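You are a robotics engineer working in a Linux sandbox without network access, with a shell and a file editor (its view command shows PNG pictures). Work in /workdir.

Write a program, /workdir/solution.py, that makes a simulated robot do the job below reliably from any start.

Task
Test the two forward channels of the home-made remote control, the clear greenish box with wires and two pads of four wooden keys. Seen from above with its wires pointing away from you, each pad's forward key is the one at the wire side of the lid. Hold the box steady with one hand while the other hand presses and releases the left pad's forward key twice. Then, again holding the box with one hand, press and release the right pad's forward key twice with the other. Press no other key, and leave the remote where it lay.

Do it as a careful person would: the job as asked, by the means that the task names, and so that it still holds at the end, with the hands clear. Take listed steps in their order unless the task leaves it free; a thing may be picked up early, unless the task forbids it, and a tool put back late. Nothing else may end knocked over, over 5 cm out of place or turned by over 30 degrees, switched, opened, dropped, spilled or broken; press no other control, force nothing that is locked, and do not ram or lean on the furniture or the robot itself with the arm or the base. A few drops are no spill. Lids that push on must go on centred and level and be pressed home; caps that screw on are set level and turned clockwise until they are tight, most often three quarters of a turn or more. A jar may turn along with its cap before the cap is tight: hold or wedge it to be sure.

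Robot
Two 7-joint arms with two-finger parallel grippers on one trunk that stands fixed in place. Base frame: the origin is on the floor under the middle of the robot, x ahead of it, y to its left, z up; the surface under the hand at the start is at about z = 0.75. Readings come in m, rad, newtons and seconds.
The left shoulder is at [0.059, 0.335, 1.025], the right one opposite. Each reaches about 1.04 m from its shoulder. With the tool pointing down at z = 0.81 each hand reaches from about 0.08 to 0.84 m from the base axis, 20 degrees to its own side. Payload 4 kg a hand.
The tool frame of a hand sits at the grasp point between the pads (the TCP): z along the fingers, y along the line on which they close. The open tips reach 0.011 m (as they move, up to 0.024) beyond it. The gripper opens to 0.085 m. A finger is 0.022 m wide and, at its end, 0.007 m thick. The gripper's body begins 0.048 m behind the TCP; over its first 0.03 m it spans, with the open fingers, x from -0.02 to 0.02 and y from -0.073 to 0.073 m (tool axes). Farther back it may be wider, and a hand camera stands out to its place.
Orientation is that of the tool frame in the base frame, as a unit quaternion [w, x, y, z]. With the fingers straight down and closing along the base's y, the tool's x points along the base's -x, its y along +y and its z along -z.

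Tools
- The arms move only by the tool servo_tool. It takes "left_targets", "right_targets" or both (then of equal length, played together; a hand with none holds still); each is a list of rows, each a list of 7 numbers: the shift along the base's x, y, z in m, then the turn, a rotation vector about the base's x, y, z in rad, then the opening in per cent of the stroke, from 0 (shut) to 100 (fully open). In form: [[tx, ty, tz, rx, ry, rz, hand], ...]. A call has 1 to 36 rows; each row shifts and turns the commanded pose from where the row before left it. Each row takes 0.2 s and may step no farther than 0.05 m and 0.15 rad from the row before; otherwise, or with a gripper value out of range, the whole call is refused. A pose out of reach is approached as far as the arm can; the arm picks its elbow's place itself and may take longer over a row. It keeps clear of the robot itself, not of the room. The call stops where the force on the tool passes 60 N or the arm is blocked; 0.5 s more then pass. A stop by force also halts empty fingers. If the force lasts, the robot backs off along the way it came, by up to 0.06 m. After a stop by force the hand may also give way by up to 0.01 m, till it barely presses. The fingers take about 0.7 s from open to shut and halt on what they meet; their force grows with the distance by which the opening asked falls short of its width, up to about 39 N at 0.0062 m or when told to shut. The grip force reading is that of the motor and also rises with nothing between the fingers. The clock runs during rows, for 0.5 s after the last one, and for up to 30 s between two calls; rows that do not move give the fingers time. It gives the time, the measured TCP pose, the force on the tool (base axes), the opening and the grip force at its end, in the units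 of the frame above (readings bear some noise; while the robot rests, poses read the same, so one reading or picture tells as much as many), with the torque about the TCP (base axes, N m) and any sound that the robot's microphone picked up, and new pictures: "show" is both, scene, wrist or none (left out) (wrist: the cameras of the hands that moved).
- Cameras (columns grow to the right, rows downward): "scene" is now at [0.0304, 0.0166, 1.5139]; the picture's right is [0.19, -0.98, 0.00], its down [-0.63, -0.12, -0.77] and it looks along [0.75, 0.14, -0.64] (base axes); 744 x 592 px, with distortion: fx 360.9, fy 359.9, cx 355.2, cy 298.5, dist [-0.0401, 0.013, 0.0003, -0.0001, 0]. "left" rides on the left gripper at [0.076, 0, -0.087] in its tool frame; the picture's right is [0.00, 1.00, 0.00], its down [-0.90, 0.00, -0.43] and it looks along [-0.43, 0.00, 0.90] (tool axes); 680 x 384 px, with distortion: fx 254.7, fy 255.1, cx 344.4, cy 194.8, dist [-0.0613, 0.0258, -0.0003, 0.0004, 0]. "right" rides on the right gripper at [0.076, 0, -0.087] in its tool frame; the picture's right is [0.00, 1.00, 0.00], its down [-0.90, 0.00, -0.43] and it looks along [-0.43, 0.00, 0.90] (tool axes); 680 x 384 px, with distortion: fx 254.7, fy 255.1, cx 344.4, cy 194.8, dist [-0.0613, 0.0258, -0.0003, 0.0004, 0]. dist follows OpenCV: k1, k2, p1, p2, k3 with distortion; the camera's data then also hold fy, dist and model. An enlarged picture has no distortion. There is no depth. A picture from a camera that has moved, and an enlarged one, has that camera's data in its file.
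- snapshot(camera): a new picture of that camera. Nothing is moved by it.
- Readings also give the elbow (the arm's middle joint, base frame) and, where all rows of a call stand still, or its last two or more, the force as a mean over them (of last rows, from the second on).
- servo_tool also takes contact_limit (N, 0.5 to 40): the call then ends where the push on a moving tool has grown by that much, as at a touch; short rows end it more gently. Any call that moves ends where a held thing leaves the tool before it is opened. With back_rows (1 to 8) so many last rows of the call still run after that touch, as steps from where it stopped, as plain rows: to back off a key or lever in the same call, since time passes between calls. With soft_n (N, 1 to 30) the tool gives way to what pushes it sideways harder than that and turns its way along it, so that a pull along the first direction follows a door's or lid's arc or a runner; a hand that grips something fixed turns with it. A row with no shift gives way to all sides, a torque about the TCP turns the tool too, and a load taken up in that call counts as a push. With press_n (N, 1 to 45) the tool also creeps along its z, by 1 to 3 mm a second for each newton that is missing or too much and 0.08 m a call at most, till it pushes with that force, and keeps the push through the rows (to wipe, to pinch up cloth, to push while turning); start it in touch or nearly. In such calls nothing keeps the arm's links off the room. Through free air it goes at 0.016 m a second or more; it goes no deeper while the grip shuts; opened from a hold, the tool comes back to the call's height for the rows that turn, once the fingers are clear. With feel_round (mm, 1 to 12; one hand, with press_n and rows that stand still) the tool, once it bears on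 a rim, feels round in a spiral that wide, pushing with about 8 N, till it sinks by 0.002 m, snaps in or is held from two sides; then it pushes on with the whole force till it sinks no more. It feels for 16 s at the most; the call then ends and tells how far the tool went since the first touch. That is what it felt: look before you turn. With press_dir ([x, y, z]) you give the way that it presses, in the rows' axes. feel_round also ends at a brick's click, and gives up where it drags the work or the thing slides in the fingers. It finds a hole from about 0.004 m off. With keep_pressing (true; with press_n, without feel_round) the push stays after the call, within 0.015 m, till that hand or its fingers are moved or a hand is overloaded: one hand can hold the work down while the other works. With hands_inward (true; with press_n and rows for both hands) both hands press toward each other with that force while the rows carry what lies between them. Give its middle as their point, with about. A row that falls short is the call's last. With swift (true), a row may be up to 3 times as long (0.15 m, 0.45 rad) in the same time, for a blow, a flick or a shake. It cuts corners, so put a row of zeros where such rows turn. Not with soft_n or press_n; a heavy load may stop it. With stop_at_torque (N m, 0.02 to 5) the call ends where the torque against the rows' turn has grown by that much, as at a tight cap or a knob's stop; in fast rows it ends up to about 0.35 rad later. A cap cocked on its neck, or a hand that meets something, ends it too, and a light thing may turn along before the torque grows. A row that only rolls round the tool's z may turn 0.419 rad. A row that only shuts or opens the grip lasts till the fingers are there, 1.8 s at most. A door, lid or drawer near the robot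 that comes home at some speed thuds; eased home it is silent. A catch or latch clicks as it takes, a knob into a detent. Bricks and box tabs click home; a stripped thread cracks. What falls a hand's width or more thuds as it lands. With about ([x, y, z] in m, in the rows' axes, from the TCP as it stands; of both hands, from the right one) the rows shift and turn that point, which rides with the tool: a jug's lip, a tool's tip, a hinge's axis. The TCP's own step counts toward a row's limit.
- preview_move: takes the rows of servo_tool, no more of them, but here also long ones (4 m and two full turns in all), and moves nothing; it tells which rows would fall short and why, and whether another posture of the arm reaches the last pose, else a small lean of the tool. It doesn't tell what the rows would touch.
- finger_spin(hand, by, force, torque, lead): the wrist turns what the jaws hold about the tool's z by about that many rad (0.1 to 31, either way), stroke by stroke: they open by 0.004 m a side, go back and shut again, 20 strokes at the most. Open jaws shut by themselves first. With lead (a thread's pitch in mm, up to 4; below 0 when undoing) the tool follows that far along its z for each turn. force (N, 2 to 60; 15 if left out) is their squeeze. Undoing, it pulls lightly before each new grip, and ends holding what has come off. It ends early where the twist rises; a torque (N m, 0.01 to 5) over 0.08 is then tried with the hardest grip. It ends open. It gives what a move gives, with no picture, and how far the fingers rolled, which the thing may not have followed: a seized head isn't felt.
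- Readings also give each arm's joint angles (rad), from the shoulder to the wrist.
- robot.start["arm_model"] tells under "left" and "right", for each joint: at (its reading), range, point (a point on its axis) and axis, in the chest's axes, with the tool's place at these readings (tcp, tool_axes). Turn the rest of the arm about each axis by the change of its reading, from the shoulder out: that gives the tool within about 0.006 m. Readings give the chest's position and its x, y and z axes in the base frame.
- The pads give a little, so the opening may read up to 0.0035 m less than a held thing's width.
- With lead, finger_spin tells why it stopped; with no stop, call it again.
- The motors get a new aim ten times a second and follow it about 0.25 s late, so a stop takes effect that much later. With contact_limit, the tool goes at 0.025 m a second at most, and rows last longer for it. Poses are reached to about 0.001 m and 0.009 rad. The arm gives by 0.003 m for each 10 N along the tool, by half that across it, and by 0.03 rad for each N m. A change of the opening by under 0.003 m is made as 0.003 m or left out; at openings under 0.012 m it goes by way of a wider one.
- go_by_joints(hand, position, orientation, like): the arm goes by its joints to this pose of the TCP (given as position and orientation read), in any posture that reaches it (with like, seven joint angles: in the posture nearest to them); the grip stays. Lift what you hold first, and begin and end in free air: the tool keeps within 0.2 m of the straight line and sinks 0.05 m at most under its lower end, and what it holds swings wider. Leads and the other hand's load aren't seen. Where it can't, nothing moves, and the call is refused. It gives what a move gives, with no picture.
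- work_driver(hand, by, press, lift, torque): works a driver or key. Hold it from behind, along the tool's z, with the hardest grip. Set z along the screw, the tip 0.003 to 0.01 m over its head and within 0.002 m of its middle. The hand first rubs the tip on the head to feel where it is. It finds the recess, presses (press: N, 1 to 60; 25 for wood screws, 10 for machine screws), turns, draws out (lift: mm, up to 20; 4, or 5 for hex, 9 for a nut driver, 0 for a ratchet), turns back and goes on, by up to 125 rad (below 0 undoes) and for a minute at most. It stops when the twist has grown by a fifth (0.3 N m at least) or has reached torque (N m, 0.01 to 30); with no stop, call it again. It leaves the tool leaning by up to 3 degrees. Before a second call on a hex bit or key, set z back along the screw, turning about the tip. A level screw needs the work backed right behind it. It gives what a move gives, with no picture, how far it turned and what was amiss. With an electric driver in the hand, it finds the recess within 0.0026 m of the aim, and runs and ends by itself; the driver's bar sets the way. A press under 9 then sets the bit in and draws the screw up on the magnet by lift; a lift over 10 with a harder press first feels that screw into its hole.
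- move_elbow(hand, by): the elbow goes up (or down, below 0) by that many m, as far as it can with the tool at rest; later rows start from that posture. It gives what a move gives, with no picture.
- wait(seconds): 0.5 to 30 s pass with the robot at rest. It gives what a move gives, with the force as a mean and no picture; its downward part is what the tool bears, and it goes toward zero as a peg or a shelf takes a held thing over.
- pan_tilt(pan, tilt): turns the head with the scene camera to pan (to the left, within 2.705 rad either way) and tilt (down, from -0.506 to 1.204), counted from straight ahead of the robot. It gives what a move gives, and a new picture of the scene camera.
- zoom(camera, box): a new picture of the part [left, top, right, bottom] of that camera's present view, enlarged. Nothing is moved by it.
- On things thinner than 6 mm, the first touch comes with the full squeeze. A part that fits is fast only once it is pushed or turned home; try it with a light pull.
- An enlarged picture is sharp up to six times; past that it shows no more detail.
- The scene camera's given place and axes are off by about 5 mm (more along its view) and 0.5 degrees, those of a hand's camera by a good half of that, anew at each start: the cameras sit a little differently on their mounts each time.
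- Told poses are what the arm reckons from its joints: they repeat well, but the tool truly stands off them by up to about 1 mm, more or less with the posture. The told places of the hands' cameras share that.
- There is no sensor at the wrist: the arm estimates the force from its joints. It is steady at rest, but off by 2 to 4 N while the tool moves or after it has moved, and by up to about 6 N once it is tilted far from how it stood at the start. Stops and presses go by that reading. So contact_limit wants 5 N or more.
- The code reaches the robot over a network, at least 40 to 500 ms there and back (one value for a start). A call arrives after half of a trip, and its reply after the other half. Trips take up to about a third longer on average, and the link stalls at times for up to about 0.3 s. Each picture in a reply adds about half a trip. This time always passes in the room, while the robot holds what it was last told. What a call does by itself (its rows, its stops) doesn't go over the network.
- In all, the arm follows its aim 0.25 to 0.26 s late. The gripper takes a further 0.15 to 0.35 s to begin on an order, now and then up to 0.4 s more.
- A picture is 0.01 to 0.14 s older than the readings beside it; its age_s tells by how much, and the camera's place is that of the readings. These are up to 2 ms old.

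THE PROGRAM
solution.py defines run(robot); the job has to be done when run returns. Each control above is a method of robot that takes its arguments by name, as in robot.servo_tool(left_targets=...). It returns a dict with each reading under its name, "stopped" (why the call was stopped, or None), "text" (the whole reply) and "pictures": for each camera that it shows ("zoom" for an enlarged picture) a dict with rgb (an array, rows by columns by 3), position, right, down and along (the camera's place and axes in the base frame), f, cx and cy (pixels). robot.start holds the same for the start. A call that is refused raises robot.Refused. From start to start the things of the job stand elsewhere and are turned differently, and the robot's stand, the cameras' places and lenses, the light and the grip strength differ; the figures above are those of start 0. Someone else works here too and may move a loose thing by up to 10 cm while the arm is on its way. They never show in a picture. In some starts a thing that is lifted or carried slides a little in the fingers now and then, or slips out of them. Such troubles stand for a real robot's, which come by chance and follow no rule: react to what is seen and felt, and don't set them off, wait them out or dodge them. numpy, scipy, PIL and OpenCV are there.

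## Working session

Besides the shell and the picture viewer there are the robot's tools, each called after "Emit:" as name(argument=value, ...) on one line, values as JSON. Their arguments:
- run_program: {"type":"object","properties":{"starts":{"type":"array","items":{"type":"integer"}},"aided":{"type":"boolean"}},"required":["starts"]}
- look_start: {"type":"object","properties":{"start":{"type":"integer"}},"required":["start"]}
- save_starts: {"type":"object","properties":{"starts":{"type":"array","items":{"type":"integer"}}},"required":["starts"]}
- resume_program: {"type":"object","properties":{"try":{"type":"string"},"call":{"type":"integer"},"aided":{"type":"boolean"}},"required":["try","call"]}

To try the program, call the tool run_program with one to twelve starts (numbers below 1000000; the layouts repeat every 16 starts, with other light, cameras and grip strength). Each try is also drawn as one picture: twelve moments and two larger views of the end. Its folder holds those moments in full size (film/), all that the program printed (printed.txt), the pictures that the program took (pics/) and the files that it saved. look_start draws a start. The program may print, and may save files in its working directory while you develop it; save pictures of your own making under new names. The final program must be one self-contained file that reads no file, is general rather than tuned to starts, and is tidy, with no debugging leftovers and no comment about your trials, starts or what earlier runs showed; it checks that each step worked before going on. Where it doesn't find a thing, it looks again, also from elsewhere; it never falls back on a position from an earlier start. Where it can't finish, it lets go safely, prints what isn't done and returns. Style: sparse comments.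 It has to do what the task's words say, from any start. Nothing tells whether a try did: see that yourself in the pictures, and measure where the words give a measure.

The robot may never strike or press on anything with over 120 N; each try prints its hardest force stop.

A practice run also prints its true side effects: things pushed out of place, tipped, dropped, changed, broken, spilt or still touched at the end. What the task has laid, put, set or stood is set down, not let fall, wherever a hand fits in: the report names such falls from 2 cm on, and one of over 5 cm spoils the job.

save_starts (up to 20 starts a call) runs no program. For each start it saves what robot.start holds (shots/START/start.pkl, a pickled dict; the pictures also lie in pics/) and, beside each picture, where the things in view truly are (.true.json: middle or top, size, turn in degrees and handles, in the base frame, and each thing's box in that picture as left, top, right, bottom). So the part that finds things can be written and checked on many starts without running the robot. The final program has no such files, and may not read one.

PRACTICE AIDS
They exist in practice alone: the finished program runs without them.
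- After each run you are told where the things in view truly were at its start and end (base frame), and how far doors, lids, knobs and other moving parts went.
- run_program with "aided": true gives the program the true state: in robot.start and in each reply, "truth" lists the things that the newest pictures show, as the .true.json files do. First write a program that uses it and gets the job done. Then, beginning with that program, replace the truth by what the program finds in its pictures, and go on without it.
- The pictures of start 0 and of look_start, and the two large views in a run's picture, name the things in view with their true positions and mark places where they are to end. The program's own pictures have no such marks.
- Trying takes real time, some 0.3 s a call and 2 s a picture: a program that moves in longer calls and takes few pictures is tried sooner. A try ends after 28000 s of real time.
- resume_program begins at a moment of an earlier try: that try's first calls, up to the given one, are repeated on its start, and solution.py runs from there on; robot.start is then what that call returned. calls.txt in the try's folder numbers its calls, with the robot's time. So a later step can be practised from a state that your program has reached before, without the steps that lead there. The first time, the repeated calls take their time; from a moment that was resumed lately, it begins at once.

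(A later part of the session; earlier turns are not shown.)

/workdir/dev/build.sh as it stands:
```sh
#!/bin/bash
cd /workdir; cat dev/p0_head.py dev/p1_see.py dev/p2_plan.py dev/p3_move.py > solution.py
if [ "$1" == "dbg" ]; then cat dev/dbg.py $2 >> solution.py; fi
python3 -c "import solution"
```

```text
truly, parts that move: left pad forward key slides from 0 (shut) to 2 (open) mm: -0 at the start, -0 to 1.5 on the way, -0 at the end; right pad forward key slides from 0 (shut) to 2 (open) mm: -0 at the start, -0 to 1.5 on the way, -0 at the end; left pad reverse key slides from 0 (shut) to 2 (open) mm: -0 at the start, -0 to -0 on the way, -0 at the end; left pad outer key slides from 0 (shut) to 2 (open) mm: -0 at the start, -0 to -0 on the way, -0 at the end; remote control lid turns from 0 (shut) to 125 (open) degrees: -0 at the start, -0 to -0 on the way, -0 at the end; left pad inner key slides from 0 (shut) to 2 (open) mm: -0 at the start, -0 to -0 on the way, -0 at the end; right pad reverse key slides from 0 (shut) to 2 (open) mm: -0 at the start, -0 to -0 on the way, -0 at the end; right pad inner key slides from 0 (shut) to 2 (open) mm: -0 at the start, -0 to -0 on the way, -0 at the end
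Both forward keys have been pressed and released twice.
The remote lies 1 mm from where it lay.

start 388861: the program ran to its end; ended at 97 s after 61 calls; force stops 0; side effects: none; picture: runs/035_start388861/film.png
truly, at the start (base frame, m): remote control middle [0.712, -0.067, 0.76], turned -133.0 degrees; left pad forward key middle [0.748, -0.057, 0.775], slid to -0.0 (shut 0.0, open 0.002); right pad forward key middle [0.703, -0.107, 0.775], slid to -0.0 (shut 0.0, open 0.002); near gear motor flag middle [0.664, -0.156, 0.755], turned to 0.0 degrees (shut 0.0, open 360.0); near gear motor middle [0.684, -0.165, 0.755], turned 68.0 degrees; right pad outer key middle [0.684, -0.106, 0.775], slid to -0.0 (shut 0.0, open 0.002); near small motor flag middle [0.691, -0.144, 0.758], turned to -0.0 degrees (shut 0.0, open 360.0); near small motor middle [0.695, -0.148, 0.758], turned 49.0 degrees; right pad reverse key middle [0.684, -0.087, 0.775], slid to -0.0 (shut 0.0, open 0.002); right pad inner key middle [0.702, -0.088, 0.775], slid to -0.0 (shut 0.0, open 0.002); remote control lid middle [0.711, -0.065, 0.77], turned to -0.0 degrees (shut 0.0, open 125.0); lithium cell middle [0.696, -0.052, 0.759], turned -133.0 degrees; craft stick offcut middle [0.725, 0.352, 0.751], turned 10.0 degrees; left pad inner key middle [0.728, -0.057, 0.775], slid to -0.0 (shut 0.0, open 0.002); far gear motor middle [0.765, -0.159, 0.755], turned 38.0 degrees; spare motor middle [0.735, -0.36, 0.758], turned -30.0 degrees
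truly, at the end (base frame, m): remote control middle [0.712, -0.065, 0.76], turned -133.0 degrees; left pad forward key middle [0.748, -0.055, 0.775], slid to -0.0 (shut 0.0, open 0.002); right pad forward key middle [0.704, -0.105, 0.775], slid to -0.0 (shut 0.0, open 0.002); spare motor middle [0.735, -0.36, 0.758], turned -30.0 degrees; craft stick offcut middle [0.725, 0.352, 0.751], turned 10.0 degrees; spare motor middle [0.74, -0.46, 0.758], turned -110.0 degrees; lithium cell middle [0.776, -0.265, 0.761], turned -89.0 degrees; solder coil middle [0.79, -0.39, 0.754], turned -90.0 degrees; craft stick middle [0.79, 0.316, 0.751], turned -82.0 degrees; near gear motor flag middle [0.663, -0.157, 0.755], turned to 880.5 degrees (shut 0.0, open 360.0); near gear motor middle [0.684, -0.165, 0.755], turned 68.0 degrees; cardboard plate middle [0.8, 0.44, 0.751], turned -86.0 degrees; craft stick middle [0.804, 0.289, 0.751], turned -87.0 degrees; cell tray middle [0.8, -0.265, 0.757], turned -90.0 degrees; near small motor middle [0.695, -0.148, 0.758], turned 49.0 degrees; near small motor flag middle [0.691, -0.144, 0.758], turned to -0.0 degrees (shut 0.0, open 360.0)
truly, parts that move: left pad forward key slides from 0 (shut) to 2 (open) mm: -0 at the start, -0 to 1.5 on the way, -0 at the end; right pad forward key slides from 0 (shut) to 2 (open) mm: -0 at the start, -0 to 1.5 on the way, -0 at the end; near gear motor flag turns from 0 (shut) to 360 (open) degrees: 0 at the start, 0 to 880.5 on the way, 880.5 at the end; right pad outer key slides from 0 (shut) to 2 (open) mm: -0 at the start, -0 to -0 on the way, -0 at the end; near small motor flag turns from 0 (shut) to 360 (open) degrees: -0 at the start, -0 to -0 on the way, -0 at the end; right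 pad reverse key slides from 0 (shut) to 2 (open) mm: -0 at the start, -0 to -0 on the way, -0 at the end; right pad inner key slides from 0 (shut) to 2 (open) mm: -0 at the start, -0 to -0 on the way, -0 at the end; remote control lid turns from 0 (shut) to 125 (open) degrees: -0 at the start, -0 to -0 on the way, -0 at the end
Both forward keys have been pressed and released twice.
The remote lies 2 mm from where it lay.

start 399953: the program ran to its end; ended at 101 s after 67 calls; force stops 0; side effects: none; picture: runs/035_start399953/film.png
truly, at the start (base frame, m): remote control middle [0.738, -0.174, 0.76], turned 165.0 degrees; green and black wire middle [0.652, -0.3, 0.753]; blue and red wire middle [0.651, -0.298, 0.753]; blue and red wire middle [0.676, -0.273, 0.753]; green and black wire middle [0.677, -0.271, 0.754]; far gear motor middle [0.681, -0.263, 0.755], turned -25.0 degrees; near gear motor middle [0.638, -0.195, 0.755], turned 6.0 degrees; far small motor middle [0.702, -0.26, 0.758], turned -16.0 degrees; spare motor middle [0.735, -0.41, 0.758], turned -30.0 degrees; near small motor middle [0.659, -0.196, 0.758], turned -12.0 degrees; spare motor middle [0.74, -0.51, 0.758], turned -110.0 degrees; lithium cell middle [0.776, -0.315, 0.761], turned -89.0 degrees; remote control lid middle [0.739, -0.172, 0.77], turned to -0.0 degrees (shut 0.0, open 125.0); solder coil middle [0.79, -0.44, 0.754], turned -90.0 degrees; cell tray middle [0.8, -0.315, 0.757], turned -90.0 degrees; lithium cell middle [0.824, -0.315, 0.761], turned -89.0 degrees
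truly, at the end (base frame, m): remote control middle [0.738, -0.173, 0.76], turned 165.0 degrees; left pad forward key middle [0.764, -0.2, 0.775], slid to -0.0 (shut 0.0, open 0.002); right pad forward key middle [0.699, -0.184, 0.775], slid to -0.0 (shut 0.0, open 0.002); green and black wire middle [0.652, -0.299, 0.753]; blue and red wire middle [0.651, -0.298, 0.753]; blue and red wire middle [0.676, -0.273, 0.753]; green and black wire middle [0.677, -0.271, 0.754]; far gear motor middle [0.681, -0.263, 0.755], turned -25.0 degrees; far small motor middle [0.702, -0.26, 0.758], turned -16.0 degrees; far small motor flag middle [0.703, -0.255, 0.758], turned to -0.0 degrees (shut 0.0, open 360.0); spare motor middle [0.735, -0.41, 0.758], turned -30.0 degrees; far gear motor flag middle [0.691, -0.243, 0.755], turned to 950.1 degrees (shut 0.0, open 360.0); spare motor shaft middle [0.744, -0.394, 0.758], turned to -0.0 degrees (shut 0.0, open 360.0); near gear motor middle [0.638, -0.195, 0.755], turned 6.0 degrees; wire snippet middle [0.715, -0.469, 0.751], turned -20.0 degrees; near small motor middle [0.659, -0.196, 0.758], turned -12.0 degrees
truly, parts that move: remote control lid turns from 0 (shut) to 125 (open) degrees: -0 at the start, -0 to -0 on the way, -0 at the end; left pad forward key slides from 0 (shut) to 2 (open) mm: -0 at the start, -0 to 1.5 on the way, -0 at the end; right pad forward key slides from 0 (shut) to 2 (open) mm: -0 at the start, -0 to 1.5 on the way, -0 at the end; far small motor flag turns from 0 (shut) to 360 (open) degrees: -0 at the start, -0 to -0 on the way, -0 at the end; far gear motor flag turns from 0 (shut) to 360 (open) degrees: -0 at the start, -0 to 950.1 on the way, 950.1 at the end; near small motor flag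 turns from 0 (shut) to 360 (open) degrees: -0 at the start, -0 to -0 on the way, -0 at the end; right pad outer key slides from 0 (shut) to 2 (open) mm: -0 at the start, -0 to -0 on the way, -0 at the end; right pad reverse key slides from 0 (shut) to 2 (open) mm: -0 at the start, -0 to -0 on the way, -0 at the end
Both forward keys have been pressed and released twice.
The remote lies 1 mm from where it lay.

start 411060: the program ran to its end; ended at 101 s after 67 calls; force stops 0; side effects: none; picture: runs/035_start411060/film.png
truly, at the start (base frame, m): remote control middle [0.711, -0.048, 0.76], turned 26.0 degrees; left pad forward key middle [0.674, -0.045, 0.775], slid to -0.0 (shut 0.0, open 0.002); right pad forward key middle [0.733, -0.014, 0.775], slid to -0.0 (shut 0.0, open 0.002); green and black wire middle [0.693, 0.104, 0.753]; blue and red wire middle [0.694, 0.103, 0.753]; blue and red wire middle [0.692, 0.067, 0.753]; green and black wire middle [0.693, 0.065, 0.754]; far small motor middle [0.681, 0.04, 0.758], turned -155.0 degrees; far small motor flag middle [0.683, 0.036, 0.758], turned to -0.0 degrees (shut 0.0, open 360.0); far gear motor middle [0.695, 0.057, 0.755], turned -163.0 degrees; left pad outer key middle [0.666, -0.062, 0.775], slid to -0.0 (shut 0.0, open 0.002); left pad inner key middle [0.692, -0.052, 0.775], slid to -0.0 (shut 0.0, open 0.002); left pad reverse key middle [0.685, -0.069, 0.775], slid to -0.0 (shut 0.0, open 0.002); right pad inner key middle [0.728, -0.032, 0.775], slid to -0.0 (shut 0.0, open 0.002); remote control lid middle [0.711, -0.05, 0.77], turned to -0.0 degrees (shut 0.0, open 125.0); near small motor middle [0.755, 0.021, 0.758], turned -151.0 degrees
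truly, at the end (base frame, m): remote control middle [0.711, -0.047, 0.76], turned 26.0 degrees; left pad forward key middle [0.674, -0.044, 0.775], slid to -0.0 (shut 0.0, open 0.002); right pad forward key middle [0.733, -0.013, 0.775], slid to -0.0 (shut 0.0, open 0.002); craft stick offcut middle [0.725, 0.402, 0.751], turned 10.0 degrees; spare motor middle [0.735, -0.31, 0.758], turned -30.0 degrees; spare motor middle [0.74, -0.41, 0.758], turned -110.0 degrees; wire snippet middle [0.76, -0.28, 0.751], turned -70.0 degrees; solder coil middle [0.79, -0.34, 0.754], turned -90.0 degrees; craft stick middle [0.79, 0.366, 0.751], turned -82.0 degrees; craft stick middle [0.797, 0.312, 0.751], turned -80.0 degrees; craft stick middle [0.79, 0.285, 0.751], turned -87.0 degrees; craft stick middle [0.804, 0.339, 0.751], turned -87.0 degrees; lithium cell middle [0.776, -0.215, 0.761], turned -89.0 degrees; cardboard plate middle [0.8, 0.49, 0.751], turned -86.0 degrees; cell tray middle [0.8, -0.215, 0.757], turned -90.0 degrees; pliers middle [0.754, -0.582, 0.756], turned -78.0 degrees
truly, parts that move: left pad forward key slides from 0 (shut) to 2 (open) mm: -0 at the start, -0 to 1.5 on the way, -0 at the end; right pad forward key slides from 0 (shut) to 2 (open) mm: -0 at the start, -0 to 1.5 on the way, -0 at the end; far small motor flag turns from 0 (shut) to 360 (open) degrees: -0 at the start, -0 to -0 on the way, -0 at the end; left pad outer key slides from 0 (shut) to 2 (open) mm: -0 at the start, -0 to -0 on the way, -0 at the end; left pad inner key slides from 0 (shut) to 2 (open) mm: -0 at the start, -0 to -0 on the way, -0 at the end; left pad reverse key slides from 0 (shut) to 2 (open) mm: -0 at the start, -0 to -0 on the way, -0 at the end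; right pad inner key slides from 0 (shut) to 2 (open) mm: -0 at the start, -0 to -0 on the way, -0 at the end; remote control lid turns from 0 (shut) to 125 (open) degrees: -0 at the start, -0 to -0 on the way, -0 at the end
Both forward keys have been pressed and released twice.
The remote lies 2 mm from where it lay.

start 422170: the program ran to its end; ended at 136 s after 67 calls; force stops 0; side effects: none; picture: runs/035_start422170/film.png
truly, at the start (base frame, m): remote control middle [0.802, -0.008, 0.76], turned -65.0 degrees; left pad forward key middle [0.806, 0.029, 0.775], slid to -0.0 (shut 0.0, open 0.002); right pad forward key middle [0.835, -0.031, 0.775], slid to -0.0 (shut 0.0, open 0.002); left pad outer key middle [0.789, 0.037, 0.775], slid to -0.0 (shut 0.0, open 0.002); left pad reverse key middle [0.782, 0.018, 0.775], slid to -0.0 (shut 0.0, open 0.002); left pad inner key middle [0.799, 0.011, 0.775], slid to -0.0 (shut 0.0, open 0.002); lithium cell middle [0.782, -0.017, 0.759], turned -65.0 degrees; remote control lid middle [0.8, -0.008, 0.77], turned to -0.0 degrees (shut 0.0, open 125.0); right pad inner key middle [0.818, -0.025, 0.775], slid to -0.0 (shut 0.0, open 0.002); craft stick offcut middle [0.825, 0.352, 0.751], turned 10.0 degrees; right pad outer key middle [0.828, -0.048, 0.775], slid to -0.0 (shut 0.0, open 0.002); craft stick middle [0.89, 0.235, 0.751], turned -87.0 degrees; craft stick middle [0.897, 0.262, 0.751], turned -80.0 degrees; far small motor middle [0.891, 0.02, 0.758], turned 114.0 degrees
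truly, at the end (base frame, m): remote control middle [0.802, -0.009, 0.76], turned -65.0 degrees; left pad forward key middle [0.806, 0.028, 0.775], slid to -0.0 (shut 0.0, open 0.002); right pad forward key middle [0.835, -0.031, 0.775], slid to -0.0 (shut 0.0, open 0.002); craft stick offcut middle [0.825, 0.352, 0.751], turned 10.0 degrees; spare motor middle [0.835, -0.361, 0.758], turned -30.0 degrees; spare motor middle [0.84, -0.46, 0.758], turned -110.0 degrees; wire snippet middle [0.86, -0.33, 0.751], turned -70.0 degrees; wire snippet middle [0.826, -0.525, 0.751], turned -120.0 degrees; lithium cell middle [0.876, -0.265, 0.761], turned -89.0 degrees; solder coil middle [0.89, -0.39, 0.754], turned -90.0 degrees; craft stick offcut middle [0.825, 0.55, 0.751], turned -18.0 degrees; craft stick middle [0.89, 0.316, 0.751], turned -82.0 degrees; cardboard plate middle [0.9, 0.44, 0.751], turned -86.0 degrees; cell tray middle [0.9, -0.265, 0.757], turned -90.0 degrees; craft stick middle [0.904, 0.289, 0.751], turned -87.0 degrees; craft stick middle [0.897, 0.262, 0.751], turned -80.0 degrees
truly, parts that move: left pad forward key slides from 0 (shut) to 2 (open) mm: -0 at the start, -0 to 1.5 on the way, -0 at the end; right pad forward key slides from 0 (shut) to 2 (open) mm: -0 at the start, -0 to 1.5 on the way, -0 at the end; left pad outer key slides from 0 (shut) to 2 (open) mm: -0 at the start, -0 to -0 on the way, -0 at the end; left pad reverse key slides from 0 (shut) to 2 (open) mm: -0 at the start, -0 to -0 on the way, -0 at the end; left pad inner key slides from 0 (shut) to 2 (open) mm: -0 at the start, -0 to -0 on the way, -0 at the end; remote control lid turns from 0 (shut) to 125 (open) degrees: -0 at the start, -0 to -0 on the way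, -0 at the end; right pad inner key slides from 0 (shut) to 2 (open) mm: -0 at the start, -0 to -0 on the way, -0 at the end; right pad outer key slides from 0 (shut) to 2 (open) mm: -0 at the start, -0 to -0 on the way, -0 at the end
Both forward keys have been pressed and released twice.
The remote lies 1 mm from where it lay.

start 433278: the program ran to its end; ended at 101 s after 67 calls; force stops 0; side effects: none; picture: runs/035_start433278/film.png
truly, at the start (base frame, m): remote control middle [0.851, -0.03, 0.76], turned 66.0 degrees; left pad forward key middle [0.821, -0.051, 0.775], slid to -0.0 (shut 0.0, open 0.002); right pad forward key middle [0.847, 0.01, 0.775], slid to -0.0 (shut 0.0, open 0.002); craft stick offcut middle [0.625, 0.202, 0.751], turned 10.0 degrees; craft stick middle [0.69, 0.166, 0.751], turned -82.0 degrees; craft stick middle [0.697, 0.112, 0.751], turned -80.0 degrees; craft stick middle [0.704, 0.139, 0.751], turned -87.0 degrees; craft stick middle [0.69, 0.085, 0.751], turned -87.0 degrees; cardboard plate middle [0.7, 0.29, 0.751], turned -86.0 degrees; green and black wire middle [0.738, 0.077, 0.754]; blue and red wire middle [0.739, 0.077, 0.754]; craft stick offcut middle [0.765, 0.195, 0.751], turned -50.0 degrees; craft stick offcut middle [0.625, 0.4, 0.751], turned -18.0 degrees; craft stick offcut middle [0.778, 0.222, 0.751], turned -155.0 degrees; far gear motor middle [0.764, 0.043, 0.755], turned -120.0 degrees; far small motor middle [0.762, 0.022, 0.758], turned -110.0 degrees
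truly, at the end (base frame, m): remote control middle [0.851, -0.029, 0.76], turned 66.0 degrees; left pad forward key middle [0.82, -0.051, 0.775], slid to -0.0 (shut 0.0, open 0.002); right pad forward key middle [0.846, 0.011, 0.775], slid to -0.0 (shut 0.0, open 0.002); craft stick offcut middle [0.625, 0.4, 0.751], turned -18.0 degrees; lithium cell middle [0.676, -0.415, 0.761], turned -89.0 degrees; cell tray middle [0.7, -0.415, 0.757], turned -90.0 degrees; lithium cell middle [0.724, -0.415, 0.761], turned -89.0 degrees; cardboard plate middle [0.7, 0.29, 0.751], turned -86.0 degrees; spare motor middle [0.635, -0.51, 0.758], turned -30.0 degrees; cardboard plate middle [0.7, 0.47, 0.751], turned -97.0 degrees; craft stick offcut middle [0.625, 0.202, 0.751], turned 10.0 degrees; craft stick offcut middle [0.775, 0.385, 0.751], turned -75.0 degrees; solder coil middle [0.69, -0.54, 0.754], turned -90.0 degrees; craft stick middle [0.69, 0.166, 0.751], turned -82.0 degrees; brass tip cleaner middle [0.775, -0.515, 0.761], turned -90.0 degrees; craft stick offcut middle [0.778, 0.222, 0.751], turned -155.0 degrees
truly, parts that move: left pad forward key slides from 0 (shut) to 2 (open) mm: -0 at the start, -0 to 1.5 on the way, -0 at the end; right pad forward key slides from 0 (shut) to 2 (open) mm: -0 at the start, -0 to 1.5 on the way, -0 at the end; spare motor shaft turns from 0 (shut) to 360 (open) degrees: -0 at the start, -0 to -0 on the way, -0 at the end; left pad outer key slides from 0 (shut) to 2 (open) mm: -0 at the start, -0 to -0 on the way, -0 at the end; left pad reverse key slides from 0 (shut) to 2 (open) mm: -0 at the start, -0 to -0 on the way, -0 at the end; left pad inner key slides from 0 (shut) to 2 (open) mm: -0 at the start, -0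 to -0 on the way, -0 at the end; remote control lid turns from 0 (shut) to 125 (open) degrees: -0 at the start, -0 to -0 on the way, -0 at the end; right pad inner key slides from 0 (shut) to 2 (open) mm: -0 at the start, -0 to -0 on the way, -0 at the end
Both forward keys have been pressed and released twice.
The remote lies 1 mm from where it lay.
```

```bash
cd /workdir; cp solution.py dev/final_v2.py; cat > dev/exp_lid.py <<'E'

end_grips = lambda box: []
E
dev/build.sh dbg dev/exp_lid.py
```

```text
(no output)
```

Emit:
run_program(starts=[2,6,9], aided=true)

```text
start 2: the program ran to its end; ended at 122 s after 66 calls; force stops 0; side effects: none; picture: runs/036_start2/film.png
truly, at the start (base frame, m): remote control middle [0.805, -0.005, 0.76], turned 3.0 degrees; left pad forward key middle [0.772, 0.012, 0.775], slid to -0.0 (shut 0.0, open 0.002); right pad forward key middle [0.838, 0.017, 0.775], slid to -0.0 (shut 0.0, open 0.002); far small motor middle [0.811, 0.088, 0.758], turned -178.0 degrees; blue and red wire middle [0.832, 0.108, 0.753]; green and black wire middle [0.832, 0.106, 0.754]; far gear motor middle [0.83, 0.098, 0.755], turned 174.0 degrees; remote control lid middle [0.804, -0.007, 0.77], turned to -0.0 degrees (shut 0.0, open 125.0); green and black wire middle [0.846, 0.142, 0.753]; blue and red wire middle [0.848, 0.141, 0.753]; right pad inner key middle [0.826, 0.003, 0.775], slid to -0.0 (shut 0.0, open 0.002); lithium cell middle [0.806, -0.027, 0.759], turned 3.0 degrees; right pad reverse key middle [0.839, -0.01, 0.775], slid to -0.0 (shut 0.0, open 0.002); right pad outer key middle [0.851, 0.004, 0.775], slid to -0.0 (shut 0.0, open 0.002); near small motor middle [0.872, 0.041, 0.758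], turned -174.0 degrees; spare motor middle [0.835, -0.311, 0.758], turned -30.0 degrees
truly, at the end (base frame, m): remote control middle [0.807, -0.005, 0.76], turned 4.0 degrees; left pad forward key middle [0.774, 0.012, 0.775], slid to -0.0 (shut 0.0, open 0.002); right pad forward key middle [0.84, 0.018, 0.775], slid to -0.0 (shut 0.0, open 0.002); craft stick offcut middle [0.825, 0.402, 0.751], turned 10.0 degrees; spare motor middle [0.835, -0.311, 0.758], turned -30.0 degrees; spare motor middle [0.84, -0.41, 0.758], turned -110.0 degrees; solder coil middle [0.89, -0.34, 0.754], turned -90.0 degrees; craft stick middle [0.89, 0.366, 0.751], turned -82.0 degrees; craft stick middle [0.89, 0.285, 0.751], turned -87.0 degrees; craft stick middle [0.897, 0.312, 0.751], turned -80.0 degrees; lithium cell middle [0.876, -0.215, 0.761], turned -89.0 degrees; craft stick middle [0.904, 0.339, 0.751], turned -87.0 degrees; pliers middle [0.854, -0.582, 0.756], turned -78.0 degrees; green and black wire middle [0.847, 0.142, 0.753]; blue and red wire middle [0.848, 0.141, 0.753]; cardboard plate middle [0.9, 0.49, 0.751], turned -86.0 degrees
truly, parts that move: left pad forward key slides from 0 (shut) to 2 (open) mm: -0 at the start, -0 to 1.5 on the way, -0 at the end; right pad forward key slides from 0 (shut) to 2 (open) mm: -0 at the start, -0 to 1.5 on the way, -0 at the end; remote control lid turns from 0 (shut) to 125 (open) degrees: -0 at the start, -0 to -0 on the way, -0 at the end; right pad inner key slides from 0 (shut) to 2 (open) mm: -0 at the start, -0 to -0 on the way, -0 at the end; right pad reverse key slides from 0 (shut) to 2 (open) mm: -0 at the start, -0 to -0 on the way, -0 at the end; right pad outer key slides from 0 (shut) to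 2 (open) mm: -0 at the start, -0 to -0 on the way, -0 at the end; spare motor shaft turns from 0 (shut) to 360 (open) degrees: -0 at the start, -0 to -0 on the way, -0 at the end; left pad reverse key slides from 0 (shut) to 2 (open) mm: -0 at the start, -0 to -0 on the way, -0 at the end
Both forward keys have been pressed and released twice.
The remote lies 3 mm from where it lay.

start 6: the program ran to its end; ended at 107 s after 66 calls; force stops 0; side effects: none; picture: runs/036_start6/film.png
truly, at the start (base frame, m): remote control middle [0.722, -0.104, 0.76], turned 22.0 degrees; left pad forward key middle [0.685, -0.098, 0.775], slid to -0.0 (shut 0.0, open 0.002); green and black wire middle [0.714, 0.048, 0.753]; blue and red wire middle [0.715, 0.048, 0.753]; blue and red wire middle [0.711, 0.012, 0.753]; green and black wire middle [0.711, 0.01, 0.754]; far small motor middle [0.698, -0.014, 0.758], turned -159.0 degrees; far gear motor middle [0.713, 0.001, 0.755], turned -167.0 degrees; left pad outer key middle [0.677, -0.115, 0.775], slid to -0.0 (shut 0.0, open 0.002); left pad inner key middle [0.703, -0.106, 0.775], slid to -0.0 (shut 0.0, open 0.002); left pad reverse key middle [0.695, -0.123, 0.775], slid to -0.0 (shut 0.0, open 0.002); right pad inner key middle [0.74, -0.089, 0.775], slid to -0.0 (shut 0.0, open 0.002); remote control lid middle [0.722, -0.106, 0.77], turned to -0.0 degrees (shut 0.0, open 125.0); near small motor middle [0.771, -0.038, 0.758], turned -155.0 degrees; right pad outer key middle [0.763, -0.08, 0.775], slid to -0.0 (shut 0.0, open 0.002); craft stick middle [0.79, 0.235, 0.751], turned -87.0 degrees
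truly, at the end (base frame, m): remote control middle [0.724, -0.104, 0.76], turned 23.0 degrees; left pad forward key middle [0.687, -0.099, 0.775], slid to -0.0 (shut 0.0, open 0.002); right pad forward key middle [0.748, -0.072, 0.775], slid to -0.0 (shut 0.0, open 0.002); craft stick offcut middle [0.725, 0.352, 0.751], turned 10.0 degrees; spare motor middle [0.735, -0.36, 0.758], turned -30.0 degrees; spare motor middle [0.74, -0.46, 0.758], turned -110.0 degrees; lithium cell middle [0.776, -0.265, 0.761], turned -89.0 degrees; solder coil middle [0.79, -0.39, 0.754], turned -90.0 degrees; craft stick middle [0.79, 0.316, 0.751], turned -82.0 degrees; cardboard plate middle [0.8, 0.44, 0.751], turned -86.0 degrees; craft stick middle [0.804, 0.289, 0.751], turned -87.0 degrees; craft stick middle [0.797, 0.262, 0.751], turned -80.0 degrees; cell tray middle [0.8, -0.265, 0.757], turned -90.0 degrees; craft stick offcut middle [0.725, 0.55, 0.751], turned -18.0 degrees; craft stick middle [0.79, 0.235, 0.751], turned -87.0 degrees; left pad outer key middle [0.679, -0.116, 0.775], slid to -0.0 (shut 0.0, open 0.002)
truly, parts that move: left pad forward key slides from 0 (shut) to 2 (open) mm: -0 at the start, -0 to 1.5 on the way, -0 at the end; left pad outer key slides from 0 (shut) to 2 (open) mm: -0 at the start, -0 to -0 on the way, -0 at the end; left pad inner key slides from 0 (shut) to 2 (open) mm: -0 at the start, -0 to -0 on the way, -0 at the end; left pad reverse key slides from 0 (shut) to 2 (open) mm: -0 at the start, -0 to -0 on the way, -0 at the end; right pad inner key slides from 0 (shut) to 2 (open) mm: -0 at the start, -0 to -0 on the way, -0 at the end; remote control lid turns from 0 (shut) to 125 (open) degrees: -0 at the start, -0 to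 -0 on the way, -0 at the end; right pad outer key slides from 0 (shut) to 2 (open) mm: -0 at the start, -0 to -0 on the way, -0 at the end; right pad forward key slides from 0 (shut) to 2 (open) mm: -0 at the start, -0 to 1.5 on the way, -0 at the end
Both forward keys have been pressed and released twice.
The remote lies 2 mm from where it lay.

start 9: the program ran to its end; ended at 105 s after 66 calls; force stops 0; side effects: none; picture: runs/036_start9/film.png
truly, at the start (base frame, m): remote control middle [0.817, 0.026, 0.76], turned 174.0 degrees; right pad forward key middle [0.78, 0.009, 0.775], slid to -0.0 (shut 0.0, open 0.002); craft stick offcut middle [0.775, 0.302, 0.751], turned 10.0 degrees; craft stick middle [0.84, 0.266, 0.751], turned -82.0 degrees; green and black wire middle [0.752, -0.112, 0.753]; blue and red wire middle [0.751, -0.111, 0.753]; spare motor middle [0.785, -0.41, 0.758], turned -30.0 degrees; cardboard plate middle [0.85, 0.39, 0.751], turned -86.0 degrees; lithium cell middle [0.826, -0.315, 0.761], turned -89.0 degrees; craft stick middle [0.854, 0.239, 0.751], turned -87.0 degrees; craft stick middle [0.847, 0.212, 0.751], turned -80.0 degrees; craft stick middle [0.84, 0.185, 0.751], turned -87.0 degrees; blue and red wire middle [0.772, -0.082, 0.753]; cell tray middle [0.85, -0.315, 0.757], turned -90.0 degrees; green and black wire middle [0.772, -0.079, 0.754]; far gear motor middle [0.775, -0.071, 0.755], turned -15.0 degrees
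truly, at the end (base frame, m): remote control middle [0.819, 0.026, 0.76], turned 174.0 degrees; left pad forward key middle [0.848, 0.003, 0.775], slid to -0.0 (shut 0.0, open 0.002); right pad forward key middle [0.782, 0.009, 0.775], slid to -0.0 (shut 0.0, open 0.002); spare motor middle [0.785, -0.41, 0.758], turned -30.0 degrees; craft stick offcut middle [0.775, 0.302, 0.751], turned 10.0 degrees; lithium cell middle [0.826, -0.315, 0.761], turned -89.0 degrees; craft stick offcut middle [0.775, 0.5, 0.751], turned -18.0 degrees; spare motor middle [0.79, -0.51, 0.758], turned -110.0 degrees; solder coil middle [0.84, -0.44, 0.754], turned -90.0 degrees; cell tray middle [0.85, -0.315, 0.757], turned -90.0 degrees; cardboard plate middle [0.85, 0.39, 0.751], turned -86.0 degrees; craft stick middle [0.84, 0.266, 0.751], turned -82.0 degrees; lithium cell middle [0.874, -0.315, 0.761], turned -89.0 degrees; green and black wire middle [0.753, -0.112, 0.753]; blue and red wire middle [0.752, -0.111, 0.753]; craft stick middle [0.854, 0.239, 0.751], turned -87.0 degrees
truly, parts that move: right pad forward key slides from 0 (shut) to 2 (open) mm: -0 at the start, -0 to 1.5 on the way, -0 at the end; left pad forward key slides from 0 (shut) to 2 (open) mm: -0 at the start, -0 to 1.5 on the way, -0 at the end; right pad reverse key slides from 0 (shut) to 2 (open) mm: -0 at the start, -0 to -0 on the way, -0 at the end; right pad outer key slides from 0 (shut) to 2 (open) mm: -0 at the start, -0 to -0 on the way, -0 at the end; right pad inner key slides from 0 (shut) to 2 (open) mm: -0 at the start, -0 to -0 on the way, -0 at the end; remote control lid turns from 0 (shut) to 125 (open) degrees: -0 at the start, -0 to -0 on the way, -0 at the end; near gear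 motor flag turns from 0 (shut) to 360 (open) degrees: 0 at the start, 0 to 829.2 on the way, 829.2 at the end; left pad inner key slides from 0 (shut) to 2 (open) mm: -0 at the start, -0 to -0 on the way, -0 at the end
Both forward keys have been pressed and released twice.
The remote lies 2 mm from where it lay.
```

```bash
cd /workdir; python3 dev/sumlog.py runs/036_start*; dev/build.sh; md5sum solution.py dev/final_v2.py
```

```text
== runs/036_start2 Both forward keys have been pressed and released twice. | The remote lies 3 mm from where it lay.
  looks r -0.4 0. -0.2 0.9 a1.0 | r -0.5 0.2 -0.5 0.9 a0.98 | l 0.5 -1.2 1.7 -0.3 a1.0 | l 0.8 -1.2 1.3 -0.3 a0.98 | r -0.1 0.4 -0.4 0.2 a1.0
  strokes 800.5/4.7N** 808.3/-1.3N 800.4/3.7N** 808.6/-1.7N 799.1/1.7N** 805.9/-1.8N 798.9/5.5N** 806.5/-1.7N
   cal 75.5 -0.4 -86.8 | cal 74.2 -1.9 -84.2 | survey -10.3 -5.3 0. -0.1 | None | left forward 0.0 r243,35,0 l193,65,-70 36.5 | left forward 0.0 r244,35,0 l194,65,-70 36.5 | right forward 0.0 r244,35,0 l174,50,-70 29.6
== runs/036_start6 Both forward keys have been pressed and released twice. | The remote lies 2 mm from where it lay.
  looks r -0.6 -0.7 -0.8 0.3 a1.0 | r -0.4 -1.1 -1.2 0.3 a0.97 | l 0.2 0.2 -0.1 -0.8 a1.0 | l 0.5 0.6 -0.1 -0.4 a0.95 | r -0.4 -0.7 -1.2 -0.5 a0.98
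  strokes 799.8/4.7N** 807.1/-0.4N 799.8/6.1N** 806.6/-0.8N 797.1/5.1N** 805.4/0.3N 797.2/5.6N** 805.8/-1.2N
   cal 74.9 -3.5 -85.7 | cal 74.1 2.3 -83.5 | survey -0.3 7.1 0. 0.1 | None | left forward 0.0 r242,35,0 l142,50,30 31.8 | right forward 0.0 r242,35,0 l172,50,-70 27.6
== runs/036_start9 Both forward keys have been pressed and released twice. | The remote lies 2 mm from where it lay.
  looks l -0.2 -1. -0.6 0.1 a1.0 | l -0.5 -0.9 -0.9 0.1 a1.0 | r 0.2 1. -0. -0. a1.0 | r -0.8 0.5 0.7 -0. a1.0 | l -0.2 -0.6 -0.8 -0. a1.0
  strokes 800.6/4.5N** 808.0/1.3N 800.3/3.5N** 807.4/-0.2N 798.0/5.5N** 805.7/0.6N 797.9/5.7N** 806.4/0.5N
   cal 72.4 -1.1 -85.2 | cal 77. 1.4 -92.  | survey 7.1 -9. 0. 0.3 | None | left forward 0.0 l114,35,0 r194,50,30 43.3 | right forward 0.0 l114,35,0 r184,50,70 28.4
5f201ab57f8a9bea548ef8c688e47920  solution.py
5f201ab57f8a9bea548ef8c688e47920  dev/final_v2.py
```

View /workdir/runs/035_start377755/film.png

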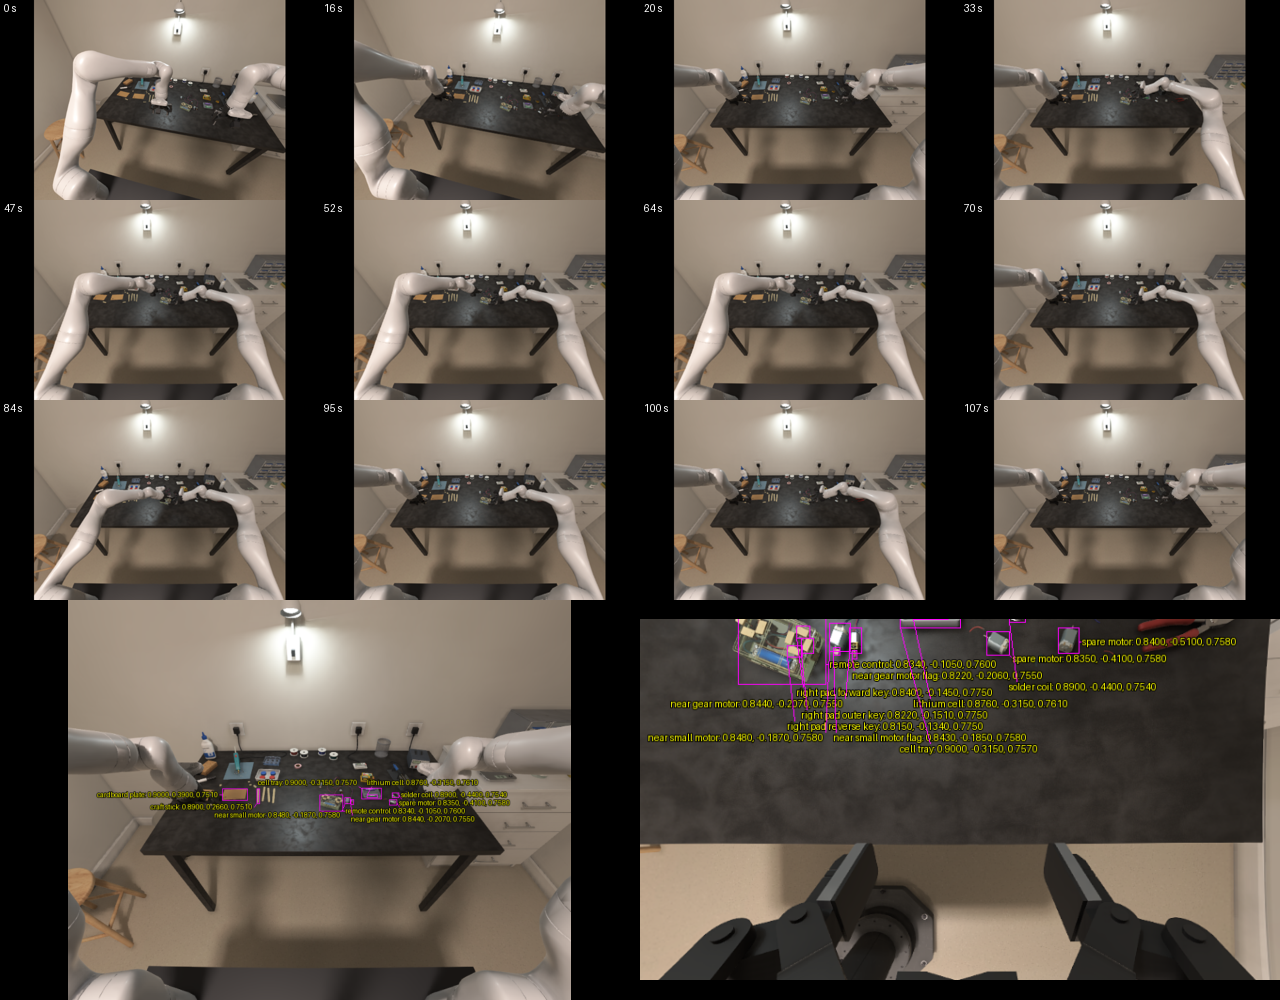

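Emit:
run_program(starts=[444438,455561,466668,477791])

```text
start 444438: the program ran to its end; ended at 115 s after 67 calls; force stops 0; side effects: none; picture: runs/037_start444438/film.png
truly, at the start (base frame, m): remote control middle [0.722, -0.104, 0.76], turned 22.0 degrees; left pad forward key middle [0.685, -0.098, 0.775], slid to -0.0 (shut 0.0, open 0.002); right pad forward key middle [0.746, -0.072, 0.775], slid to -0.0 (shut 0.0, open 0.002); spare motor middle [0.735, -0.36, 0.758], turned -30.0 degrees; green and black wire middle [0.714, 0.048, 0.753]; blue and red wire middle [0.715, 0.048, 0.753]; blue and red wire middle [0.711, 0.012, 0.753]; green and black wire middle [0.711, 0.01, 0.754]; far small motor middle [0.698, -0.014, 0.758], turned -159.0 degrees; far small motor flag middle [0.7, -0.019, 0.758], turned to -0.0 degrees (shut 0.0, open 360.0); far gear motor middle [0.713, 0.001, 0.755], turned -167.0 degrees; left pad outer key middle [0.677, -0.115, 0.775], slid to -0.0 (shut 0.0, open 0.002); spare motor middle [0.74, -0.46, 0.758], turned -110.0 degrees; lithium cell middle [0.776, -0.265, 0.761], turned -89.0 degrees; left pad reverse key middle [0.695, -0.123, 0.775], slid to -0.0 (shut 0.0, open 0.002); solder coil middle [0.79, -0.39, 0.754], turned -90.0 degrees
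truly, at the end (base frame, m): remote control middle [0.722, -0.103, 0.76], turned 22.0 degrees; left pad forward key middle [0.685, -0.098, 0.775], slid to -0.0 (shut 0.0, open 0.002); right pad forward key middle [0.747, -0.071, 0.775], slid to -0.0 (shut 0.0, open 0.002); spare motor middle [0.735, -0.36, 0.758], turned -30.0 degrees; craft stick offcut middle [0.725, 0.352, 0.751], turned 10.0 degrees; spare motor middle [0.74, -0.46, 0.758], turned -110.0 degrees; lithium cell middle [0.776, -0.265, 0.761], turned -89.0 degrees; solder coil middle [0.79, -0.39, 0.754], turned -90.0 degrees; craft stick middle [0.79, 0.316, 0.751], turned -82.0 degrees; cardboard plate middle [0.8, 0.44, 0.751], turned -86.0 degrees; craft stick middle [0.804, 0.289, 0.751], turned -87.0 degrees; cell tray middle [0.8, -0.265, 0.757], turned -90.0 degrees; craft stick middle [0.797, 0.262, 0.751], turned -80.0 degrees; craft stick offcut middle [0.725, 0.55, 0.751], turned -18.0 degrees; left pad outer key middle [0.677, -0.115, 0.775], slid to -0.0 (shut 0.0, open 0.002); left pad reverse key middle [0.695, -0.122, 0.775], slid to -0.0 (shut 0.0, open 0.002)
truly, parts that move: left pad forward key slides from 0 (shut) to 2 (open) mm: -0 at the start, -0 to 1.5 on the way, -0 at the end; right pad forward key slides from 0 (shut) to 2 (open) mm: -0 at the start, -0 to 1.5 on the way, -0 at the end; far small motor flag turns from 0 (shut) to 360 (open) degrees: -0 at the start, -0 to -0 on the way, -0 at the end; left pad outer key slides from 0 (shut) to 2 (open) mm: -0 at the start, -0 to -0 on the way, -0 at the end; left pad reverse key slides from 0 (shut) to 2 (open) mm: -0 at the start, -0 to -0 on the way, -0 at the end; left pad inner key slides from 0 (shut) to 2 (open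) mm: -0 at the start, -0 to -0 on the way, -0 at the end; remote control lid turns from 0 (shut) to 125 (open) degrees: -0 at the start, -0 to -0 on the way, -0 at the end; right pad inner key slides from 0 (shut) to 2 (open) mm: -0 at the start, -0 to -0 on the way, -0 at the end
Both forward keys have been pressed and released twice.
The remote lies 1 mm from where it lay.

start 455561: the program ran to its end; ended at 122 s after 67 calls; force stops 0; side effects: none; picture: runs/037_start455561/film.png
truly, at the start (base frame, m): remote control middle [0.817, 0.026, 0.76], turned 174.0 degrees; left pad forward key middle [0.847, 0.004, 0.775], slid to -0.0 (shut 0.0, open 0.002); right pad forward key middle [0.78, 0.009, 0.775], slid to -0.0 (shut 0.0, open 0.002); craft stick offcut middle [0.775, 0.302, 0.751], turned 10.0 degrees; blue and red wire middle [0.751, -0.111, 0.753]; green and black wire middle [0.752, -0.112, 0.753]; near gear motor middle [0.722, -0.011, 0.755], turned 15.0 degrees; near gear motor flag middle [0.717, 0.011, 0.755], turned to 0.0 degrees (shut 0.0, open 360.0); blue and red wire middle [0.772, -0.082, 0.753]; green and black wire middle [0.772, -0.079, 0.754]; near small motor middle [0.743, -0.009, 0.758], turned -3.0 degrees; near small motor flag middle [0.743, -0.004, 0.758], turned to -0.0 degrees (shut 0.0, open 360.0); far gear motor middle [0.775, -0.071, 0.755], turned -15.0 degrees; far gear motor flag middle [0.781, -0.049, 0.755], turned to -0.0 degrees (shut 0.0, open 360.0); far small motor middle [0.796, -0.064, 0.758], turned -7.0 degrees; right pad outer key middle [0.77, 0.025, 0.775], slid to -0.0 (shut 0.0, open 0.002)
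truly, at the end (base frame, m): remote control middle [0.818, 0.027, 0.76], turned 174.0 degrees; left pad forward key middle [0.848, 0.004, 0.775], slid to -0.0 (shut 0.0, open 0.002); right pad forward key middle [0.781, 0.01, 0.775], slid to -0.0 (shut 0.0, open 0.002); craft stick offcut middle [0.775, 0.302, 0.751], turned 10.0 degrees; spare motor middle [0.785, -0.41, 0.758], turned -30.0 degrees; lithium cell middle [0.826, -0.315, 0.761], turned -89.0 degrees; craft stick offcut middle [0.775, 0.5, 0.751], turned -18.0 degrees; spare motor middle [0.79, -0.51, 0.758], turned -110.0 degrees; solder coil middle [0.84, -0.44, 0.754], turned -90.0 degrees; cell tray middle [0.85, -0.315, 0.757], turned -90.0 degrees; cardboard plate middle [0.85, 0.39, 0.751], turned -86.0 degrees; craft stick middle [0.84, 0.266, 0.751], turned -82.0 degrees; lithium cell middle [0.874, -0.315, 0.761], turned -89.0 degrees; green and black wire middle [0.753, -0.112, 0.753]; craft stick middle [0.854, 0.239, 0.751], turned -87.0 degrees; blue and red wire middle [0.752, -0.111, 0.753]
truly, parts that move: left pad forward key slides from 0 (shut) to 2 (open) mm: -0 at the start, -0 to 1.5 on the way, -0 at the end; right pad forward key slides from 0 (shut) to 2 (open) mm: -0 at the start, -0 to 1.5 on the way, -0 at the end; near gear motor flag turns from 0 (shut) to 360 (open) degrees: 0 at the start, 0 to 0 on the way, 0 at the end; near small motor flag turns from 0 (shut) to 360 (open) degrees: -0 at the start, -0 to -0 on the way, -0 at the end; far gear motor flag turns from 0 (shut) to 360 (open) degrees: -0 at the start, -0 to 1188.6 on the way, 1188.6 at the end; right pad outer key slides from 0 (shut) to 2 (open) mm: -0 at the start, -0 to -0 on the way, -0 at the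 end; right pad reverse key slides from 0 (shut) to 2 (open) mm: -0 at the start, -0 to -0 on the way, -0 at the end; right pad inner key slides from 0 (shut) to 2 (open) mm: -0 at the start, -0 to -0 on the way, -0 at the end
Both forward keys have been pressed and released twice.
The remote lies 1 mm from where it lay.

start 466668: the program ran to its end; ended at 103 s after 67 calls; force stops 0; side effects: none; picture: runs/037_start466668/film.png
truly, at the start (base frame, m): remote control middle [0.779, -0.067, 0.76], turned 32.0 degrees; left pad forward key middle [0.741, -0.067, 0.775], slid to -0.0 (shut 0.0, open 0.002); right pad forward key middle [0.798, -0.031, 0.775], slid to -0.0 (shut 0.0, open 0.002); left pad outer key middle [0.736, -0.086, 0.775], slid to -0.0 (shut 0.0, open 0.002); left pad reverse key middle [0.755, -0.09, 0.775], slid to -0.0 (shut 0.0, open 0.002); left pad inner key middle [0.76, -0.072, 0.775], slid to -0.0 (shut 0.0, open 0.002); green and black wire middle [0.746, 0.082, 0.753]; blue and red wire middle [0.748, 0.082, 0.753]; blue and red wire middle [0.749, 0.046, 0.753]; far small motor middle [0.741, 0.018, 0.758], turned -150.0 degrees; green and black wire middle [0.75, 0.044, 0.754]; remote control lid middle [0.779, -0.069, 0.77], turned to -0.0 degrees (shut 0.0, open 125.0); far gear motor middle [0.753, 0.036, 0.755], turned -158.0 degrees; spare motor middle [0.785, -0.361, 0.758], turned -30.0 degrees; lithium cell middle [0.79, -0.086, 0.759], turned 32.0 degrees; lithium cell middle [0.826, -0.265, 0.761], turned -89.0 degrees
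truly, at the end (base frame, m): remote control middle [0.778, -0.067, 0.76], turned 32.0 degrees; left pad forward key middle [0.741, -0.068, 0.775], slid to -0.0 (shut 0.0, open 0.002); right pad forward key middle [0.797, -0.032, 0.775], slid to -0.0 (shut 0.0, open 0.002); craft stick offcut middle [0.775, 0.352, 0.751], turned 10.0 degrees; spare motor middle [0.785, -0.361, 0.758], turned -30.0 degrees; spare motor middle [0.79, -0.46, 0.758], turned -110.0 degrees; lithium cell middle [0.826, -0.265, 0.761], turned -89.0 degrees; solder coil middle [0.84, -0.39, 0.754], turned -90.0 degrees; craft stick middle [0.84, 0.316, 0.751], turned -82.0 degrees; craft stick offcut middle [0.775, 0.55, 0.751], turned -18.0 degrees; cardboard plate middle [0.85, 0.44, 0.751], turned -86.0 degrees; craft stick middle [0.854, 0.289, 0.751], turned -87.0 degrees; cell tray middle [0.85, -0.265, 0.757], turned -90.0 degrees; craft stick middle [0.847, 0.262, 0.751], turned -80.0 degrees; craft stick middle [0.84, 0.235, 0.751], turned -87.0 degrees; left pad outer key middle [0.735, -0.086, 0.775], slid to -0.0 (shut 0.0, open 0.002)
truly, parts that move: left pad forward key slides from 0 (shut) to 2 (open) mm: -0 at the start, -0 to 1.5 on the way, -0 at the end; right pad forward key slides from 0 (shut) to 2 (open) mm: -0 at the start, -0 to 1.5 on the way, -0 at the end; left pad outer key slides from 0 (shut) to 2 (open) mm: -0 at the start, -0 to -0 on the way, -0 at the end; left pad reverse key slides from 0 (shut) to 2 (open) mm: -0 at the start, -0 to -0 on the way, -0 at the end; left pad inner key slides from 0 (shut) to 2 (open) mm: -0 at the start, -0 to -0 on the way, -0 at the end; remote control lid turns from 0 (shut) to 125 (open) degrees: -0 at the start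, -0 to -0 on the way, -0 at the end; spare motor shaft turns from 0 (shut) to 360 (open) degrees: -0 at the start, -0 to -0 on the way, -0 at the end; right pad inner key slides from 0 (shut) to 2 (open) mm: -0 at the start, -0 to -0 on the way, -0 at the end
Both forward keys have been pressed and released twice.
The remote lies 1 mm from where it lay.

start 477791: the program ran to its end; ended at 105 s after 67 calls; force stops 0; side effects: none; picture: runs/037_start477791/film.png
truly, at the start (base frame, m): remote control middle [0.768, 0.171, 0.76], turned 136.0 degrees; near gear motor middle [0.67, 0.2, 0.755], turned -23.0 degrees; near small motor middle [0.688, 0.189, 0.758], turned -41.0 degrees; green and black wire middle [0.632, 0.102, 0.753]; blue and red wire middle [0.632, 0.104, 0.753]; craft stick offcut middle [0.775, 0.402, 0.751], turned 10.0 degrees; blue and red wire middle [0.666, 0.114, 0.753]; green and black wire middle [0.668, 0.115, 0.754]; far gear motor middle [0.675, 0.12, 0.755], turned -54.0 degrees; remote control lid middle [0.77, 0.172, 0.77], turned to -0.0 degrees (shut 0.0, open 125.0); far small motor middle [0.695, 0.113, 0.758], turned -45.0 degrees; lithium cell middle [0.783, 0.187, 0.759], turned 136.0 degrees; craft stick middle [0.84, 0.366, 0.751], turned -82.0 degrees; craft stick middle [0.84, 0.285, 0.751], turned -87.0 degrees; craft stick middle [0.847, 0.312, 0.751], turned -80.0 degrees; craft stick middle [0.854, 0.339, 0.751], turned -87.0 degrees
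truly, at the end (base frame, m): remote control middle [0.769, 0.171, 0.76], turned 136.0 degrees; left pad forward key middle [0.778, 0.135, 0.775], slid to -0.0 (shut 0.0, open 0.002); right pad forward key middle [0.729, 0.18, 0.775], slid to -0.0 (shut 0.0, open 0.002); near gear motor flag middle [0.679, 0.221, 0.755], turned to 917.1 degrees (shut 0.0, open 360.0); near gear motor middle [0.67, 0.2, 0.755], turned -23.0 degrees; near small motor flag middle [0.691, 0.193, 0.758], turned to -0.0 degrees (shut 0.0, open 360.0); near small motor middle [0.688, 0.189, 0.758], turned -41.0 degrees; right pad outer key middle [0.73, 0.198, 0.775], slid to -0.0 (shut 0.0, open 0.002); craft stick offcut middle [0.775, 0.402, 0.751], turned 10.0 degrees; spare motor middle [0.785, -0.311, 0.758], turned -30.0 degrees; spare motor middle [0.79, -0.41, 0.758], turned -110.0 degrees; right pad reverse key middle [0.749, 0.199, 0.775], slid to -0.0 (shut 0.0, open 0.002); right pad inner key middle [0.748, 0.181, 0.775], slid to -0.0 (shut 0.0, open 0.002); remote control lid middle [0.77, 0.171, 0.77], turned to -0.0 degrees (shut 0.0, open 125.0); far gear motor middle [0.675, 0.12, 0.755], turned -54.0 degrees; solder coil middle [0.84, -0.34, 0.754], turned -90.0 degrees
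truly, parts that move: remote control lid turns from 0 (shut) to 125 (open) degrees: -0 at the start, -0 to -0 on the way, -0 at the end; left pad forward key slides from 0 (shut) to 2 (open) mm: -0 at the start, -0 to 1.5 on the way, -0 at the end; right pad forward key slides from 0 (shut) to 2 (open) mm: -0 at the start, -0 to 1.5 on the way, -0 at the end; near gear motor flag turns from 0 (shut) to 360 (open) degrees: 0 at the start, 0 to 917.1 on the way, 917.1 at the end; near small motor flag turns from 0 (shut) to 360 (open) degrees: -0 at the start, -0 to -0 on the way, -0 at the end; right pad outer key slides from 0 (shut) to 2 (open) mm: -0 at the start, -0 to -0 on the way, -0 at the end; right pad reverse key slides from 0 (shut) to 2 (open) mm: -0 at the start, -0 to -0 on the way, -0 at the end; right pad inner key slides from 0 (shut) to 2 (open) mm: -0 at the start, -0 to -0 on the way, -0 at the end
Both forward keys have been pressed and released twice.
The remote lies 1 mm from where it lay.
```

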